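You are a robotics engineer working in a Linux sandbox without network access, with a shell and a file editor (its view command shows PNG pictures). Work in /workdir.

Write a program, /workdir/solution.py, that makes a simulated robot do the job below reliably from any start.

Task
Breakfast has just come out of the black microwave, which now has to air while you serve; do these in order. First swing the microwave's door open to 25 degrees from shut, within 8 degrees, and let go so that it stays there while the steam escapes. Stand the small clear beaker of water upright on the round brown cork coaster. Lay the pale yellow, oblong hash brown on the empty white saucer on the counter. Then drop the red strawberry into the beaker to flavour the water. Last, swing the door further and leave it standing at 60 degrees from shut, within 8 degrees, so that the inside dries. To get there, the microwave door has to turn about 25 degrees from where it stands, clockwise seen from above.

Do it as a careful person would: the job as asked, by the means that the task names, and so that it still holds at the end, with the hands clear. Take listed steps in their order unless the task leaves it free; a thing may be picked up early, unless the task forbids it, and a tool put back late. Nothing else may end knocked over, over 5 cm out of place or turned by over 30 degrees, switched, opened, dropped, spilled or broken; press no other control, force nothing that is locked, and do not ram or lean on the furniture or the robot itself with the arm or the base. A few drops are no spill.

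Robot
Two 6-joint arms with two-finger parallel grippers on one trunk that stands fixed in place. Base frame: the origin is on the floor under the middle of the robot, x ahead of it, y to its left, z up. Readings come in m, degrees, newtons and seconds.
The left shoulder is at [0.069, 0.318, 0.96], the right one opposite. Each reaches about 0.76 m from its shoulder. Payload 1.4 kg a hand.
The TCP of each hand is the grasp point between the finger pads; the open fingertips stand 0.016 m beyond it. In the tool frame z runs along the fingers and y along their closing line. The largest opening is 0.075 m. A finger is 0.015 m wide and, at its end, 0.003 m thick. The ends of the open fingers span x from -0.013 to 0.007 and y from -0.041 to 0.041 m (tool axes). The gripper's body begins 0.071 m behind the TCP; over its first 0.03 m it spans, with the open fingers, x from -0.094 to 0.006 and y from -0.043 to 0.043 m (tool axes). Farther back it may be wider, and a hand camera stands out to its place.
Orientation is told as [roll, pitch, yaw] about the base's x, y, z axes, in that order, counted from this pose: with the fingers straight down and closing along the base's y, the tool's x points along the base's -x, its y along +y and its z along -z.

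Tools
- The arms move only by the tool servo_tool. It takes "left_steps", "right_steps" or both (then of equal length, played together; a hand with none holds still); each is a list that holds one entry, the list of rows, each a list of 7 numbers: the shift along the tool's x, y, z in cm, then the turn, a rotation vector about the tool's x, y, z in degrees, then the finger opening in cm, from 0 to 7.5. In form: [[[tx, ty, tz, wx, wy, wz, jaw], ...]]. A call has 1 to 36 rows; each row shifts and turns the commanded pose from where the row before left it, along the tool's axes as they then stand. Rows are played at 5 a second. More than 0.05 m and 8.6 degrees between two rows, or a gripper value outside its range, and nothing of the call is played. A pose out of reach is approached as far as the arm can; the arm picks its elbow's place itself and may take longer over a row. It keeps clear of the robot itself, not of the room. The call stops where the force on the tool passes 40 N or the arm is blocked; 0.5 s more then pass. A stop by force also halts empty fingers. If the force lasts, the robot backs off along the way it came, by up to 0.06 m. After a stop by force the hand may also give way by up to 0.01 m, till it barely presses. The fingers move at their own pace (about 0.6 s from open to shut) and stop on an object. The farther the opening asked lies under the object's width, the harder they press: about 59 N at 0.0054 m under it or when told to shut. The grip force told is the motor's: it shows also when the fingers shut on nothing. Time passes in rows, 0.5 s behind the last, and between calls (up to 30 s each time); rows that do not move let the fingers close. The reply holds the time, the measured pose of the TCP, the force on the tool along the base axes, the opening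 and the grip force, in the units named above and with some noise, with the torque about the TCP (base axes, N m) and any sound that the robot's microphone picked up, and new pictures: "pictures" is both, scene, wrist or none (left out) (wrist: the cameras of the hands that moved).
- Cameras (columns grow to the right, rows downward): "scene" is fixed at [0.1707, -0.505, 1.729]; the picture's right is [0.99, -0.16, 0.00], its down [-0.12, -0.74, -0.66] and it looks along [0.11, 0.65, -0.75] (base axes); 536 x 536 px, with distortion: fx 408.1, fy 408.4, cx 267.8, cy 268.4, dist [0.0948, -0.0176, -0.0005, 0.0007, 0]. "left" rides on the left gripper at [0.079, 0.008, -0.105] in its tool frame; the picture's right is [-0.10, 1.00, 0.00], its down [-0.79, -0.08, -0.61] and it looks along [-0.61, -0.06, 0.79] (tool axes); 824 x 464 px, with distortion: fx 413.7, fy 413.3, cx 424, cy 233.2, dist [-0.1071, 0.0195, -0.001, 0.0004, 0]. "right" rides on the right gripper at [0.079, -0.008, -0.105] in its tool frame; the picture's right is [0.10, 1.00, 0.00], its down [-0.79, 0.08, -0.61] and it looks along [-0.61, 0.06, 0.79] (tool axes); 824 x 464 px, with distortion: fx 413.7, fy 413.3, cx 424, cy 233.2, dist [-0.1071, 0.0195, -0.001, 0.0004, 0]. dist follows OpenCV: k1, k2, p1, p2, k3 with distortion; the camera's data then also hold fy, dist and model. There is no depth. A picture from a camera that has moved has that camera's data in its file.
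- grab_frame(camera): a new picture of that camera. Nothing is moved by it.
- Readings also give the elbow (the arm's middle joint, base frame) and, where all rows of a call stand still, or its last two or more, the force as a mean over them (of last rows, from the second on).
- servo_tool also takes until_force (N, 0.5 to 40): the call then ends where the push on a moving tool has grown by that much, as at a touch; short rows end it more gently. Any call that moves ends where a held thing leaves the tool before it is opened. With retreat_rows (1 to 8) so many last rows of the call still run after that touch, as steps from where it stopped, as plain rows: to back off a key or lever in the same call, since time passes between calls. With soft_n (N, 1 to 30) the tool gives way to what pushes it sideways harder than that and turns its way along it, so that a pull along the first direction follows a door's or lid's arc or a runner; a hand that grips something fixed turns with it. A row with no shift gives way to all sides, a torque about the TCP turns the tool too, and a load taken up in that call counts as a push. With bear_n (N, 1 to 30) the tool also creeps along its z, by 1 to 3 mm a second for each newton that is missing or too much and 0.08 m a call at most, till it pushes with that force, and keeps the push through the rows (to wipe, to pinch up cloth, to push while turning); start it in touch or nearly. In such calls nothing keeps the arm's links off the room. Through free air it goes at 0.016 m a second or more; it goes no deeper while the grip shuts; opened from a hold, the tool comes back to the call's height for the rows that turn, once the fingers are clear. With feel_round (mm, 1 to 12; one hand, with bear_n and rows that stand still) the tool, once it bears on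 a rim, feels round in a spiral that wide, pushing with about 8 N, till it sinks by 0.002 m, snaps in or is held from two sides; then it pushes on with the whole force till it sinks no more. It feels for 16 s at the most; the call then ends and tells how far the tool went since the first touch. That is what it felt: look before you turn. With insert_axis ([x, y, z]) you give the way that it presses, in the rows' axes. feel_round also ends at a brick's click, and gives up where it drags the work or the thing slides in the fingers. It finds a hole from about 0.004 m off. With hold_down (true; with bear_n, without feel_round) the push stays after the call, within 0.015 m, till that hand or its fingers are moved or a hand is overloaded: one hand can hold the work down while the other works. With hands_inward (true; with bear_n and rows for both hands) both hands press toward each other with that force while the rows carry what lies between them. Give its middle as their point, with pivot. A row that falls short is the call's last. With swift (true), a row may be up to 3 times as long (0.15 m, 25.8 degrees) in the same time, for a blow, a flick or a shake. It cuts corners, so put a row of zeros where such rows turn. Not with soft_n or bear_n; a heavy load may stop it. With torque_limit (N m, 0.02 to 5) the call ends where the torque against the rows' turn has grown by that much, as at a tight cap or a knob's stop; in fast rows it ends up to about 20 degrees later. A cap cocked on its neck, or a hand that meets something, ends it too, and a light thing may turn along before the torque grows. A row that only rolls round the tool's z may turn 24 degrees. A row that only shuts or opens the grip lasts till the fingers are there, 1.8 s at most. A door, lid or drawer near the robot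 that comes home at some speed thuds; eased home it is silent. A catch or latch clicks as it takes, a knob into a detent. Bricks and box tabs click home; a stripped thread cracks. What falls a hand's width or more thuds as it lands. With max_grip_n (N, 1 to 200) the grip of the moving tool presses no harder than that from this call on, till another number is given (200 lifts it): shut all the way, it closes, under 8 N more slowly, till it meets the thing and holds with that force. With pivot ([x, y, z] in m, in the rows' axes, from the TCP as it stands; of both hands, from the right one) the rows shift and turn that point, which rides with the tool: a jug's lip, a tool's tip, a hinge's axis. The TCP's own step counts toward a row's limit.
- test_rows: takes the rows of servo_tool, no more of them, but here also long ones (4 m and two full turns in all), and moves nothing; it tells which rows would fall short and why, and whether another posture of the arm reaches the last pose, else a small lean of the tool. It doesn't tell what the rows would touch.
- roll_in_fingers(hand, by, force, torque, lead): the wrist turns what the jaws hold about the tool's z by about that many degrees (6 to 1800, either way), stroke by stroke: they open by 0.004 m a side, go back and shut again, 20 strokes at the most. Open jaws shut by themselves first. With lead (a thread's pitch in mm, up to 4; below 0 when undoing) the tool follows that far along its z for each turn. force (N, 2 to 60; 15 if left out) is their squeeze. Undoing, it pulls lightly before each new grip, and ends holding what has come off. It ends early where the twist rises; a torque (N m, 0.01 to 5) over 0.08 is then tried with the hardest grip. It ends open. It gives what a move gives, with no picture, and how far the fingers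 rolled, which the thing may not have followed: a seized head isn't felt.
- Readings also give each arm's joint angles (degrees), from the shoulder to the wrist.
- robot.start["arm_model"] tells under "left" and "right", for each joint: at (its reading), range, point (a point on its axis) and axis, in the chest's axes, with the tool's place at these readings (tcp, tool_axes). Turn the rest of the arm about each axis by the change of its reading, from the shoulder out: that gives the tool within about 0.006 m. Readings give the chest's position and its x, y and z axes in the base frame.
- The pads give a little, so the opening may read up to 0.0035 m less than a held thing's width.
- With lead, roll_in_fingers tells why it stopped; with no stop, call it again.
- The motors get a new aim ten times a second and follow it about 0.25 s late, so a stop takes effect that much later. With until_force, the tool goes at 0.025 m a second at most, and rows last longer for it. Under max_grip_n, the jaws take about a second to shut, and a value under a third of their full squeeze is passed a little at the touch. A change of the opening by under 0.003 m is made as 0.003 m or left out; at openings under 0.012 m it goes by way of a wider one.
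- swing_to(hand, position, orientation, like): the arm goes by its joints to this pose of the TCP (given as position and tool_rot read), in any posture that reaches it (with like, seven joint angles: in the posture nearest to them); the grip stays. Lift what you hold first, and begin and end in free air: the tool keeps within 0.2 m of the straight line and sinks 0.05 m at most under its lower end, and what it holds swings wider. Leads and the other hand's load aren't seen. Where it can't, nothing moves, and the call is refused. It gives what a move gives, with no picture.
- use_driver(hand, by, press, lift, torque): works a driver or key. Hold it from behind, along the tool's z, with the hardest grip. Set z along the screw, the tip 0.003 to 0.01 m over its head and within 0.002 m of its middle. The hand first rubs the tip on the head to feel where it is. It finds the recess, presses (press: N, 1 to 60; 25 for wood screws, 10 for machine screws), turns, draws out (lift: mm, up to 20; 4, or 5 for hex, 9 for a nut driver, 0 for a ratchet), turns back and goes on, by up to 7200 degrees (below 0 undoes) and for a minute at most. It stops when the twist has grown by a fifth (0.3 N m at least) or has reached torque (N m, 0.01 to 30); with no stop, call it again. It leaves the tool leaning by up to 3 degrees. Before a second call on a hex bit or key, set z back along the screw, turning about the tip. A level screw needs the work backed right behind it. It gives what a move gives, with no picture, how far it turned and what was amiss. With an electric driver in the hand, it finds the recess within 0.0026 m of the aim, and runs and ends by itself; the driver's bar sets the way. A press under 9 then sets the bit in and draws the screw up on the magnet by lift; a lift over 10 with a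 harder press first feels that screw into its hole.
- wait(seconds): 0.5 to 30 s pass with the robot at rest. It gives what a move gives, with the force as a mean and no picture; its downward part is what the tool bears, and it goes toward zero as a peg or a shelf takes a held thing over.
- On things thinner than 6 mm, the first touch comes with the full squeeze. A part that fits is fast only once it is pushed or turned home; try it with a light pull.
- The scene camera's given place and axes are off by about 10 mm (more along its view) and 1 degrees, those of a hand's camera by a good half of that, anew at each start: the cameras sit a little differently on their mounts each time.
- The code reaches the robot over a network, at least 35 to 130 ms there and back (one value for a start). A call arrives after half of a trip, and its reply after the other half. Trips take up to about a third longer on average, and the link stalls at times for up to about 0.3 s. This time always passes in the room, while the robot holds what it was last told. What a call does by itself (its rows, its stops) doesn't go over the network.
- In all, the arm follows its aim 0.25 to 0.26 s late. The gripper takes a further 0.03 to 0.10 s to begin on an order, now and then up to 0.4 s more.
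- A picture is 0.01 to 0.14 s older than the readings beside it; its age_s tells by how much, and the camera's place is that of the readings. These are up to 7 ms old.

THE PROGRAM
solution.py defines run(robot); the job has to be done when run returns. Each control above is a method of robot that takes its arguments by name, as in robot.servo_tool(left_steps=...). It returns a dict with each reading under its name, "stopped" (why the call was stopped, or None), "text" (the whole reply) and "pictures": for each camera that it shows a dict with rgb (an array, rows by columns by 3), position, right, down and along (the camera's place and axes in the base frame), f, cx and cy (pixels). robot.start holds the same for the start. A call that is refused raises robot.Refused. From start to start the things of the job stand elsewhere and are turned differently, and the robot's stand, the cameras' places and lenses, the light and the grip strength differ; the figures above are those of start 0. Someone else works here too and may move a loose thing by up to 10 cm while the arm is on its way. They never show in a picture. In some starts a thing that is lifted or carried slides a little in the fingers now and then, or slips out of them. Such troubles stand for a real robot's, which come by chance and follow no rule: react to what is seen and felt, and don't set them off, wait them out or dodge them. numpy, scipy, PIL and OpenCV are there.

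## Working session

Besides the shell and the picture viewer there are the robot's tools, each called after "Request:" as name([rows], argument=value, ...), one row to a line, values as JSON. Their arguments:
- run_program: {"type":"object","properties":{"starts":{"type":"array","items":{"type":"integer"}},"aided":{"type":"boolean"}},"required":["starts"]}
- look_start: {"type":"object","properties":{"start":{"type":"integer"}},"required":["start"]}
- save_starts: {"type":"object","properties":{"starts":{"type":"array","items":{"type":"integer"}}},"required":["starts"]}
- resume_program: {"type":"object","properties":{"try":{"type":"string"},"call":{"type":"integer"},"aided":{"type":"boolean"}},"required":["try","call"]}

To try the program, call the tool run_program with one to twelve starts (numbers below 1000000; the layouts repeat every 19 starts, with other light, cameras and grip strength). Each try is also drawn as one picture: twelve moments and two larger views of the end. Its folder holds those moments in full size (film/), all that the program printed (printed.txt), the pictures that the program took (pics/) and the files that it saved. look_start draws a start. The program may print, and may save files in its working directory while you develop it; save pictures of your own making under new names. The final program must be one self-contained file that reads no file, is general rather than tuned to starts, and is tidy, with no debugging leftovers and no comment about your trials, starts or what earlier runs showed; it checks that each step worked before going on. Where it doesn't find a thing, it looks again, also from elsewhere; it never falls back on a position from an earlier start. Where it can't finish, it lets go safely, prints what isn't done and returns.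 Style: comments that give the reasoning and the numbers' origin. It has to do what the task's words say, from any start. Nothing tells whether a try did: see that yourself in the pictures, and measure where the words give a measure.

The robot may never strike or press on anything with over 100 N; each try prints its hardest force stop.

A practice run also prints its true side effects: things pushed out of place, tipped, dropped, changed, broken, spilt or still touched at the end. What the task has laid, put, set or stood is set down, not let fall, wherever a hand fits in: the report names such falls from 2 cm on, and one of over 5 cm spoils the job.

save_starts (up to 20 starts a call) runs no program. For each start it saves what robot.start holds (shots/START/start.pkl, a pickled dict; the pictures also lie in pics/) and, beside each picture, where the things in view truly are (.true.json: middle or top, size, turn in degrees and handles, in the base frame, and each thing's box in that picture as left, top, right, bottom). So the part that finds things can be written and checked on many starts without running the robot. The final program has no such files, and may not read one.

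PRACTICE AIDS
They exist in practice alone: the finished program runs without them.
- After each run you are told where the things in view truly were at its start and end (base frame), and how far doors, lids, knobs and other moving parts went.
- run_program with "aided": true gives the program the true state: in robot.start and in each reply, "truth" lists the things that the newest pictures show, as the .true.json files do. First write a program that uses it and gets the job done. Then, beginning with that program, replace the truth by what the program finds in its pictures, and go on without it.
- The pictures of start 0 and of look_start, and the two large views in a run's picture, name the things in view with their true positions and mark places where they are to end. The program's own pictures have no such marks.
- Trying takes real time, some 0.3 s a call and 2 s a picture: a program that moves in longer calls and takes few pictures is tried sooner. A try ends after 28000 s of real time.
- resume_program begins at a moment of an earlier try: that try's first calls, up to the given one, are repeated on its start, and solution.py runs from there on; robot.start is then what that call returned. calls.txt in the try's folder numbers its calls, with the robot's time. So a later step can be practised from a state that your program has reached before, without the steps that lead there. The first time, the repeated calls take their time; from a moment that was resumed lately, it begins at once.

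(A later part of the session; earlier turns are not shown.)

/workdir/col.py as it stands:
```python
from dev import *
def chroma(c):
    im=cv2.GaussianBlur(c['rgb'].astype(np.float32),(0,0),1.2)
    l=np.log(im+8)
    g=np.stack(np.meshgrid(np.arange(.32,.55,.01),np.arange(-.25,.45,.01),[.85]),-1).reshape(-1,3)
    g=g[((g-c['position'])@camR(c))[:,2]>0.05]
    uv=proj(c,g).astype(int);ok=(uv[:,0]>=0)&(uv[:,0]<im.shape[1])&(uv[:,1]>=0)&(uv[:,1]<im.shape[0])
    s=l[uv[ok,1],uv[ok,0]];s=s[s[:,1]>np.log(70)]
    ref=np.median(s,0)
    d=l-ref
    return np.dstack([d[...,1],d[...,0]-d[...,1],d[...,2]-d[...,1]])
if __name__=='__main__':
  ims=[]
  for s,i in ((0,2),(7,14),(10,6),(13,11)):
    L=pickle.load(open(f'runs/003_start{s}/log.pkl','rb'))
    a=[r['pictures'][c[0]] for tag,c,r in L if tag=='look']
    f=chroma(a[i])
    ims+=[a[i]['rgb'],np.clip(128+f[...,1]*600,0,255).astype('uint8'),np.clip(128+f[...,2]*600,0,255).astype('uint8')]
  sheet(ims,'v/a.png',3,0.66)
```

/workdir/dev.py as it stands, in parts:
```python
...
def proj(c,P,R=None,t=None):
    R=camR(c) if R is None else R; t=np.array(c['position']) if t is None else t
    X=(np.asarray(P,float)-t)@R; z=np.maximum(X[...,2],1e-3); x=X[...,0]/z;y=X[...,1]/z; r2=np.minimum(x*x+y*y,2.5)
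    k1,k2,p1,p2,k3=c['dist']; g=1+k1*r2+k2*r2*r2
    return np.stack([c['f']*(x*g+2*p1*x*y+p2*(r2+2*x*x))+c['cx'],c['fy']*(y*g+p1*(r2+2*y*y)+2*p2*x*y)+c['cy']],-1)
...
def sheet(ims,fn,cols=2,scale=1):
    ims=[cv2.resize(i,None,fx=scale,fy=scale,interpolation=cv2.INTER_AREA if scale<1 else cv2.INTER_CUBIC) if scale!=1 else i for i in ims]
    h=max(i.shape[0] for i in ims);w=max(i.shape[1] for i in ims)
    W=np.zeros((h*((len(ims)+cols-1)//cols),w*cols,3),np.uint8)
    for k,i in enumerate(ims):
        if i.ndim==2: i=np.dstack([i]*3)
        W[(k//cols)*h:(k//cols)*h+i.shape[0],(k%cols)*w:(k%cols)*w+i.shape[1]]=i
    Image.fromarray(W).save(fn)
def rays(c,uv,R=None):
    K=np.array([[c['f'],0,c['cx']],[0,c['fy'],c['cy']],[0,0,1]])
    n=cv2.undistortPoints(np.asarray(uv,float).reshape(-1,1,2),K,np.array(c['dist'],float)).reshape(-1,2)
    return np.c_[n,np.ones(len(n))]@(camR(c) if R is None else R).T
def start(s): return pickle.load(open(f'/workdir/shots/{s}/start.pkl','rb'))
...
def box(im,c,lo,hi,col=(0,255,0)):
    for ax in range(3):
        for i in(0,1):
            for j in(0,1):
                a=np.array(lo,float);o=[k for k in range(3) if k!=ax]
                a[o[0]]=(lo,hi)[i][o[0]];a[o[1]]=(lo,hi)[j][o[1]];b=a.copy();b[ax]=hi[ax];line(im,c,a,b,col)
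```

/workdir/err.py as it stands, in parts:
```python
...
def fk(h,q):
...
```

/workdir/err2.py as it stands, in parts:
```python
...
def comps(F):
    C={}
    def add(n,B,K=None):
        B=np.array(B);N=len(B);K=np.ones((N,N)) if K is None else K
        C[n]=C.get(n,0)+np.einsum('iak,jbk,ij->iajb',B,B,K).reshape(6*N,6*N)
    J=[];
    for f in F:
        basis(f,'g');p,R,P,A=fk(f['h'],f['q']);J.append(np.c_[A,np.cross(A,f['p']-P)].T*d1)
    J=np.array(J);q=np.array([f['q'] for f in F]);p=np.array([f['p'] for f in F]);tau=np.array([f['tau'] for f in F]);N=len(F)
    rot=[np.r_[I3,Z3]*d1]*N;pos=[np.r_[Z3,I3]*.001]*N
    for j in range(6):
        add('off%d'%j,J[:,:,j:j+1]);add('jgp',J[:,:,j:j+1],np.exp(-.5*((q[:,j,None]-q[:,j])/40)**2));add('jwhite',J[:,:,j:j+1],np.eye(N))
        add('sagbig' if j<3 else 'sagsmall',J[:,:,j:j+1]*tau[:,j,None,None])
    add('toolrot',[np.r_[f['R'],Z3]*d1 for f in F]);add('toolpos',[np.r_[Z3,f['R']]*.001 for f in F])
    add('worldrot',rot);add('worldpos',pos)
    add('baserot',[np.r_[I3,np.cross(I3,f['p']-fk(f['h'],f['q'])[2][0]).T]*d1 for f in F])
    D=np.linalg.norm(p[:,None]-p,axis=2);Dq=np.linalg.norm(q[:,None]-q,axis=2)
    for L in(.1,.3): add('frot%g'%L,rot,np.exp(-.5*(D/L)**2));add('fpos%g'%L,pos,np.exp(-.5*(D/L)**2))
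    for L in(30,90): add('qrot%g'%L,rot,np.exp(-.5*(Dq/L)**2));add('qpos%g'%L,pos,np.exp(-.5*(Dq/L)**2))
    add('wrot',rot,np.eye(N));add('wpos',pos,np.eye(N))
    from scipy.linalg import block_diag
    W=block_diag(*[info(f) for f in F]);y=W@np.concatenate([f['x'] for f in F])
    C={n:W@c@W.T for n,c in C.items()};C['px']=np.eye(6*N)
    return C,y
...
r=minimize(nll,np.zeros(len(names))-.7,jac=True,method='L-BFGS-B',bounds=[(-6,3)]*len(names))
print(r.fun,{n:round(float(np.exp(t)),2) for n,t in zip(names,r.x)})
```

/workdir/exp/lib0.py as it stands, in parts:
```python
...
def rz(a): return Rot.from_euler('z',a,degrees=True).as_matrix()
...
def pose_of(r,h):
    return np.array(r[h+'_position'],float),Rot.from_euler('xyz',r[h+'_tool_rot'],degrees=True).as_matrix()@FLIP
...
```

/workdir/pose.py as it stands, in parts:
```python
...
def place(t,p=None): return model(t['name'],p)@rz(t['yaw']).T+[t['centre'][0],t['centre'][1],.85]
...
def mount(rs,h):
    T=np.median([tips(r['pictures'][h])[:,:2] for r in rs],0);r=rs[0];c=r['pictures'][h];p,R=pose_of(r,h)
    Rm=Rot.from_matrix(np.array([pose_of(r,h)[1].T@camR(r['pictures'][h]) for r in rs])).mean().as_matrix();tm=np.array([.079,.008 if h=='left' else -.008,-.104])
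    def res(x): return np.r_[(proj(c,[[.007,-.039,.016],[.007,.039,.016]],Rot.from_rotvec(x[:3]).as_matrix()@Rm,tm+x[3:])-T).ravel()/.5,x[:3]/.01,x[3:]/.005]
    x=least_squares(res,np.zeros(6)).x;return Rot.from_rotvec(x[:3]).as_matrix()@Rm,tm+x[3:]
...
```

```bash
cd /workdir; python3 - <<'E'
s=open('err2.py').read()
s=s.replace("    for j in range(6):\n        add('off","""    h=F[0]['h'];ph,Rh,P,A=fk(h,[0,8,118,54,90,0]);Jh=np.c_[A*0,np.cross(A,ph-P)].T*d1
    for j in range(6):
        add('comp%d'%j,(J-Jh)[:,:,j:j+1])
        add('about%d'%j,(J*np.array([1,1,1,0,0,0])[:,None])[:,:,j:j+1])
        add('sagmean%d'%j,J[:,:,j:j+1]*tau[:,j,None,None]) if j in (3,4) else None
        add('off""")
s=s.replace("print(r.fun,{n:round(float(np.exp(t)),2) for n,t in zip(names,r.x)})","print(r.fun,{n:round(float(np.exp(t)),2) for n,t in zip(names,r.x) if t>-4})")
open('err3.py','w').write(s)
E
python3 err3.py; python3 -c "
from err import *
out=pickle.load(open('poses.pkl','rb'))
for k in [('003_start10','left'),('003_start13','right'),('003_start7','left')]:
    print(k)
    for f in out[k]: print(f['q'].round(0),'rot',np.degrees(f['x'][:3]).round(1),'pos',(f['x'][3:]*1000).round(1),'n',len(f['res']),'mad %.2f'%np.median(abs(f['res'])))
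"
```

```text
69.41880010963814 {'comp1': 0.46, 'comp3': 2.13, 'sagmean3': 0.22, 'sagsmall': 0.6, 'comp4': 0.6, 'about4': 0.34, 'sagmean4': 1.57, 'off4': 0.83, 'comp5': 1.18, 'off5': 1.45, 'toolrot': 0.35, 'toolpos': 1.2, 'baserot': 0.38, 'frot0.1': 0.29, 'fpos0.1': 1.06, 'qrot90': 0.17, 'px': 0.33}
('003_start10', 'left')
[-10. -20. 104.  82.  87.  -9.] rot [-0.8  3.8  1.2] pos [-4.5 -5.6  2.3] n 136 mad 0.53
[24. -8. 93. 83. 93. 14.] rot [1.8 3.9 0.9] pos [-0.1  5.1  1.1] n 178 mad 0.54
[50. 10. 74. 81. 95. 19.] rot [3.8 3.5 0.8] pos [ 8.8 10.8 -2.1] n 101 mad 0.95
[ 51.  11.  74.  84. 104.  50.] rot [3.6 2.9 0.7] pos [ 5.1 12.3 -2.1] n 176 mad 0.60
[38. 12. 84. 73. 92.  7.] rot [1.8 3.5 0.3] pos [ 2.7 12.2 -0.4] n 76 mad 0.39
[48. 12. 90. 49. 92.  3.] rot [4.7 4.8 0.5] pos [ 9.2 11.2 -5.5] n 99 mad 0.66
[25. 24. 75. 81. 90. 24.] rot [1.8 4.3 0.8] pos [3.2 5.3 3.4] n 146 mad 0.65
[ 24.   9.  96.  60.  93. -62.] rot [2.4 3.1 1.1] pos [-3.7  3.3 -2.4] n 92 mad 0.47
[19.  9. 96. 66. 89. 64.] rot [ 0.6  4.  -0.3] pos [-0.4  7.3 -1.8] n 73 mad 0.24
[25. -7. 92. 84. 93. 15.] rot [1.8 3.9 1. ] pos [-0.   5.2  0.6] n 175 mad 0.47
[-18. -32. 113.  68.  89.  -3.] rot [-1.9  3.6  0.1] pos [-1.8 -5.7 -4.2] n 100 mad 0.28
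('003_start13', 'right')
[35. -2. 87. 83. 93. 15.] rot [-3.8  3.5  0.1] pos [  9.8 -10.4   6.8] n 95 mad 0.53
[56. 15. 69. 78. 98. 24.] rot [-4.1  0.6 -0.1] pos [  8.8 -11.1  -0.5] n 153 mad 0.36
[ 57.  19.  62.  87. 106.  55.] rot [-4.3  0.4  0.1] pos [  8.6 -10.2  -0.9] n 116 mad 0.62
[40. 15. 81. 74. 91.  5.] rot [-3.7  1.4  0.4] pos [ 4.5 -8.7  1.7] n 159 mad 0.46
[51. 17. 81. 57. 91.  1.] rot [-4.4  0.3 -0.4] pos [  5.9 -10.6  -3.6] n 114 mad 0.65
[ 33. -15. 116.  50.  91.   2.] rot [-3.5  2.2 -0.6] pos [ 0.7 -9.9 -1.2] n 105 mad 0.55
[35. 18. 82. 65. 89. 45.] rot [-3.5  2.1 -0. ] pos [ 5.4 -9.8 -3.3] n 144 mad 0.75
[35. -2. 87. 83. 93. 15.] rot [-3.7  3.5  0.1] pos [  9.8 -10.4   6.6] n 98 mad 0.56
('003_start7', 'left')
[ -9. -21. 105.  81.  88.  -8.] rot [ 2.2 -1.1 -1.7] pos [-1.5  3.3  4.9] n 135 mad 0.55
[24. -8. 92. 83. 93. 14.] rot [ 1.9 -1.7 -1.2] pos [ 1.4 -1.1  4.6] n 176 mad 0.36
[50. 10. 74. 82. 95. 20.] rot [ 2.2 -1.9 -1. ] pos [ 1.4 -6.3  3.8] n 117 mad 0.42
[ 51.  10.  74.  84. 104.  49.] rot [ 1.7 -2.3 -1.4] pos [-0.3 -3.6  0.7] n 148 mad 0.47
[37. 12. 85. 73. 92.  7.] rot [ 2.2 -2.4 -1.3] pos [ 1.4 -4.   1.2] n 111 mad 0.47
[48. 11. 90. 50. 91.  3.] rot [ 3.1 17.8 -7.8] pos [56.1 12.5 45.2] n 35 mad 1.06
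[25. 24. 76. 81. 90. 25.] rot [ 2.  -1.7 -1.8] pos [ 2.2 -2.1  1.4] n 142 mad 0.67
[ 24.   9.  96.  60.  92. -62.] rot [ 1.9 -2.8 -0. ] pos [-2.8 -4.   5.2] n 84 mad 0.75
[20.  9. 96. 66. 89. 64.] rot [ 2.  -1.2 -1.8] pos [-0.3 -0.3  2.2] n 155 mad 0.75
[25. -6. 92. 83. 93. 15.] rot [ 1.9 -1.7 -1.2] pos [ 1.7 -1.3  4.3] n 178 mad 0.35
[-18. -31. 112.  69.  89.  -2.] rot [ 2.1 -0.5 -0.6] pos [-3.2  2.4  5.1] n 153 mad 0.58
```

```bash
cd /workdir
python3 -c "
from pose import *
L=pickle.load(open('runs/002_start2/log.pkl','rb'))
rs=[r for tag,c,r in L if tag=='look' and c[0]=='right'];Rm,tm=mount(rs,'right');c=rs[0]['pictures']['right']
print(tm)
def bp(uv,ax,val):
    r=rays(c,uv,Rm);return (tm+r*((val-tm[ax])/r[:,ax])[:,None])*1000
print(bp([(567,210),(567,250),(568,300),(569,350),(570,400),(570,460)],1,.0375).round(0))
print(bp([(336,168),(335,210),(329,260),(320,330),(309,405)],1,-.0375).round(0))
print(bp([(584,187),(640,245),(720,313),(795,381),(810,410),(722,411),(768,462)],0,.007).round(0))
print(bp([(328,165),(288,214),(220,268),(155,322),(89,425),(220,398),(470,424),(470,462),(310,409)],0,.007).round(0))
print([ (np.array(pose_of(r,'right')[1].T@(r['pictures']['right']['position']-pose_of(r,'right')[0]))*1000).round(1) for r in rs])
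ims=[]
for s,h in [(2,'left'),(4,'right'),(9,'left'),(17,'right'),(7,'left'),(0,'right')]:
    d=start(s);c=d['pictures']['scene'];p,R=pose_of(d,h);u=proj(c,p+R@[-.02,0,-.12]).astype(int)
    im=cv2.resize((255*(c['rgb']/255)**.5).astype('uint8'),None,fx=3,fy=3,interpolation=cv2.INTER_CUBIC)
    c=dict(c);c['f']*=3;c['fy']*=3;c['cx']=c['cx']*3+1;c['cy']=c['cy']*3+1
    def S(X,r):
        X=p+R@X;z=(X-c['position'])@c['along'];cv2.circle(im,tuple(proj(c,X).astype(int)),int(r/z*c['f']),(0,255,0),1)
    S([.085,0,-.112],.017);S([-.044,0,-.125],.03);S([-.044,0,-.166],.03);S([-.044,0,-.24],.035);S([-.105,0,-.166],.036);S([0,.039,.016],.003);S([0,-.039,.016],.003)
    for x in(-.094,.006):
        for y in(-.043,.043):
            S([x,y,-.085],.004)
    u=u*3;im=cv2.copyMakeBorder(im,270,270,270,270,0);ims.append(im[u[1]:u[1]+540,u[0]:u[0]+540])
sheet(ims,'v/a.png',3)
"
```

```text
[ 0.0687 -0.0157 -0.0949]
[[ -2.  38.  15.]
 [-11.  38.   5.]
 [-21.  38.  -7.]
 [-30.  38. -20.]
 [-39.  38. -31.]
 [-49.  38. -45.]]
[[  4. -37.  18.]
 [ -9. -37.  14.]
 [-19. -38.   1.]
 [-30. -38. -18.]
 [-39. -38. -37.]]
[[  7.  40.  15.]
 [  7.  47. -13.]
 [  7.  57. -36.]
 [  7.  64. -54.]
 [  7.  63. -60.]
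 [  7.  43. -60.]
 [  7.  47. -70.]]
[[  7. -39.  15.]
 [  7. -44. -12.]
 [  7. -53. -32.]
 [  7. -60. -48.]
 [  7. -60. -68.]
 [  7. -42. -62.]
 [  7.  -3. -63.]
 [  7.  -3. -69.]
 [  7. -28. -62.]]
[array([  79.3,   -7.7, -103.9]), array([  79.5,   -7.7, -104. ]), array([  79.2,   -7.7, -103.7]), array([  79.4,   -7.8, -104.1]), array([  79.5,   -7.6, -103.9])]
```

View /workdir/v/a.png

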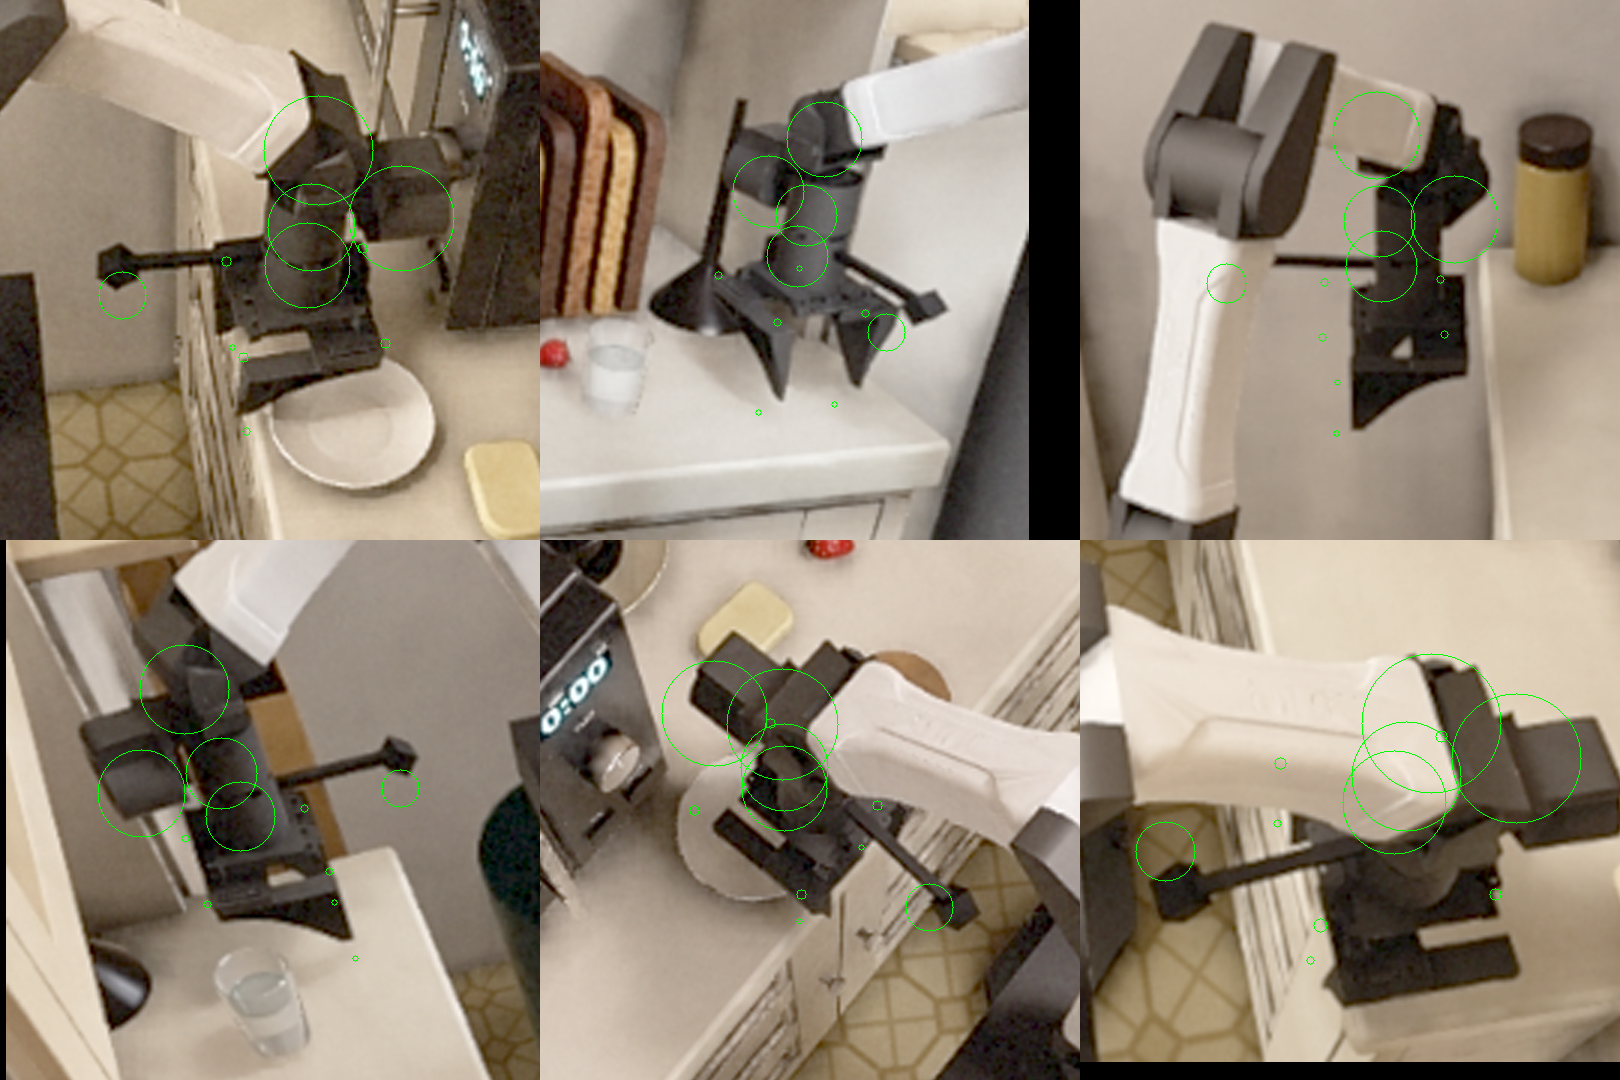

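```bash
cd /workdir; python3 -c "
from pose import *
out=pickle.load(open('poses.pkl','rb'));sh=pickle.load(open('shapes.pkl','rb'))
for k,F in out.items():
    V={}
    for f in F:
        if len(f['res'])<70: continue
        ch=chroma(f['c']);dark=cv2.dilate(cv2.morphologyEx((f['c']['rgb'].max(2)<60).astype('uint8'),cv2.MORPH_OPEN,np.ones((9,9))),np.ones((7,7)))
        for n,X,e,nn,_ in f['obs']:
            m=np.zeros(dark.shape,'uint8');cv2.fillConvexPoly(m,cv2.convexHull(proj(f['c'],place(f['T'][n],sh[n]),*f['cam']).astype(np.int32)),1)
            rg=cv2.dilate(m,np.ones((21,21)))-cv2.dilate(m,np.ones((7,7)));m=cv2.erode(m,np.ones((7,7)))
            V.setdefault(n[-6:],[]).append(ch[(m>0)&(dark==0)])
            if n=='water beaker':V.setdefault('ring',[]).append(ch[(rg>0)&(dark==0)])
    print(k[0][4:],k[1][0],' | '.join(n+' '+' '.join('%.2f'%x for x in np.percentile(np.concatenate(v)[:,1:],[10,90],axis=0).T.ravel()) for n,v in sorted(V.items())))
ims=[]
for k,i in [(('002_start2','left'),-1),(('003_start10','left'),-1)]:
    f=out[k][i];c=dict(f['c']);R,t=f['cam'];c['right'],c['down'],c['along']=R.T;c['position']=t
    im=(255*(c['rgb']/255)**.5).astype('uint8')
    box(im,c,[.479,.33,.865],[.8,.82,1.147]);box(im,c,[.479,.434,.865],[.507,.818,1.147],(255,0,0));box(im,c,[.434,.454,.915],[.448,.468,1.097],(0,0,255));ims.append(im)
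for k,i in [(('003_start10','right'),3),(('003_start13','left'),3)]:
    f=out[k][i];c=dict(f['c']);R,t=f['cam'];u=proj(c,f['T']['strawberry']['centre'],R,t).astype(int)
    im=cv2.resize(c['rgb'][u[1]-58:u[1]+58,u[0]-103:u[0]+103],None,fx=4,fy=4,interpolation=cv2.INTER_CUBIC)
    P=np.array([[x,y,0] for x in(-.0195,0,.0195) for y in (-.017,0,.017)])@rz(f['T']['strawberry']['yaw']).T+f['T']['strawberry']['centre']
    for j,p in enumerate(proj(c,P,R,t)): cv2.circle(im,tuple(((p-u+[103.5,58.5])*4).astype(int)),3,(0,255,0) if j<6 else (0,0,255),-1)
    ims.append(im)
sheet(ims,'v/a.png',2)
"
```

```text
start2 l  brown -0.04 0.11 -0.39 -0.19 | beaker -0.07 -0.01 0.02 0.09 | oaster 0.34 0.39 -0.56 -0.43 | ring -0.04 0.04 -0.04 0.05 | saucer -0.08 0.02 0.02 0.14 | wberry 1.04 2.09 -0.10 0.13
start2 r  brown -0.06 0.05 -0.31 -0.13 | beaker -0.08 -0.00 0.04 0.10 | oaster 0.33 0.37 -0.51 -0.42 | ring -0.01 0.09 -0.06 0.04 | saucer -0.10 -0.04 0.10 0.18 | wberry 1.14 2.04 -0.09 0.17
start0 l  brown 0.01 0.11 -0.40 -0.25 | beaker -0.06 -0.01 0.01 0.10 | oaster 0.33 0.39 -0.54 -0.41 | ring -0.03 0.07 -0.06 0.05 | saucer -0.05 0.03 0.01 0.09 | wberry 0.45 1.96 -0.13 0.13
start0 r  brown -0.01 0.09 -0.35 -0.23 | beaker -0.06 0.01 0.04 0.10 | oaster 0.35 0.39 -0.53 -0.45 | ring -0.01 0.11 -0.06 0.04 | saucer -0.07 -0.03 0.09 0.13 | wberry 0.24 2.13 -0.04 0.13
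start7 l  brown 0.02 0.13 -0.44 -0.29 | beaker -0.06 -0.00 0.00 0.05 | oaster 0.33 0.39 -0.55 -0.43 | ring -0.02 0.06 -0.06 0.02 | saucer -0.05 0.03 -0.00 0.08 | wberry 1.03 2.05 -0.14 0.12
start7 r  brown -0.02 0.05 -0.32 -0.22 | beaker -0.06 0.01 0.02 0.09 | oaster 0.34 0.37 -0.52 -0.42 | ring -0.01 0.08 -0.06 0.03 | saucer -0.07 -0.04 0.07 0.13 | wberry 1.24 2.16 -0.08 0.15
start10 l  brown -0.06 0.10 -0.35 -0.15 | beaker -0.09 -0.03 0.05 0.13 | oaster 0.33 0.39 -0.53 -0.37 | ring -0.04 0.05 -0.03 0.04 | saucer -0.05 0.03 0.02 0.08 | wberry 1.15 1.97 -0.20 0.14
start10 r  brown -0.06 0.09 -0.35 -0.15 | beaker -0.09 -0.02 0.05 0.13 | oaster 0.35 0.38 -0.51 -0.43 | ring -0.00 0.08 -0.06 0.01 | saucer -0.07 -0.02 0.07 0.10 | wberry 1.14 2.05 -0.24 0.12
start13 l  brown 0.01 0.12 -0.43 -0.26 | beaker -0.06 -0.01 0.01 0.08 | oaster 0.36 0.40 -0.59 -0.48 | ring -0.03 0.06 -0.05 0.03 | saucer -0.06 0.02 0.01 0.10 | wberry 1.11 2.13 -0.15 0.13
start13 r  brown -0.02 0.05 -0.34 -0.23 | beaker -0.06 0.01 0.01 0.07 | oaster 0.36 0.41 -0.61 -0.49 | ring 0.00 0.08 -0.08 0.00 | saucer -0.08 -0.04 0.07 0.13 | wberry 1.05 2.04 -0.13 0.14
```

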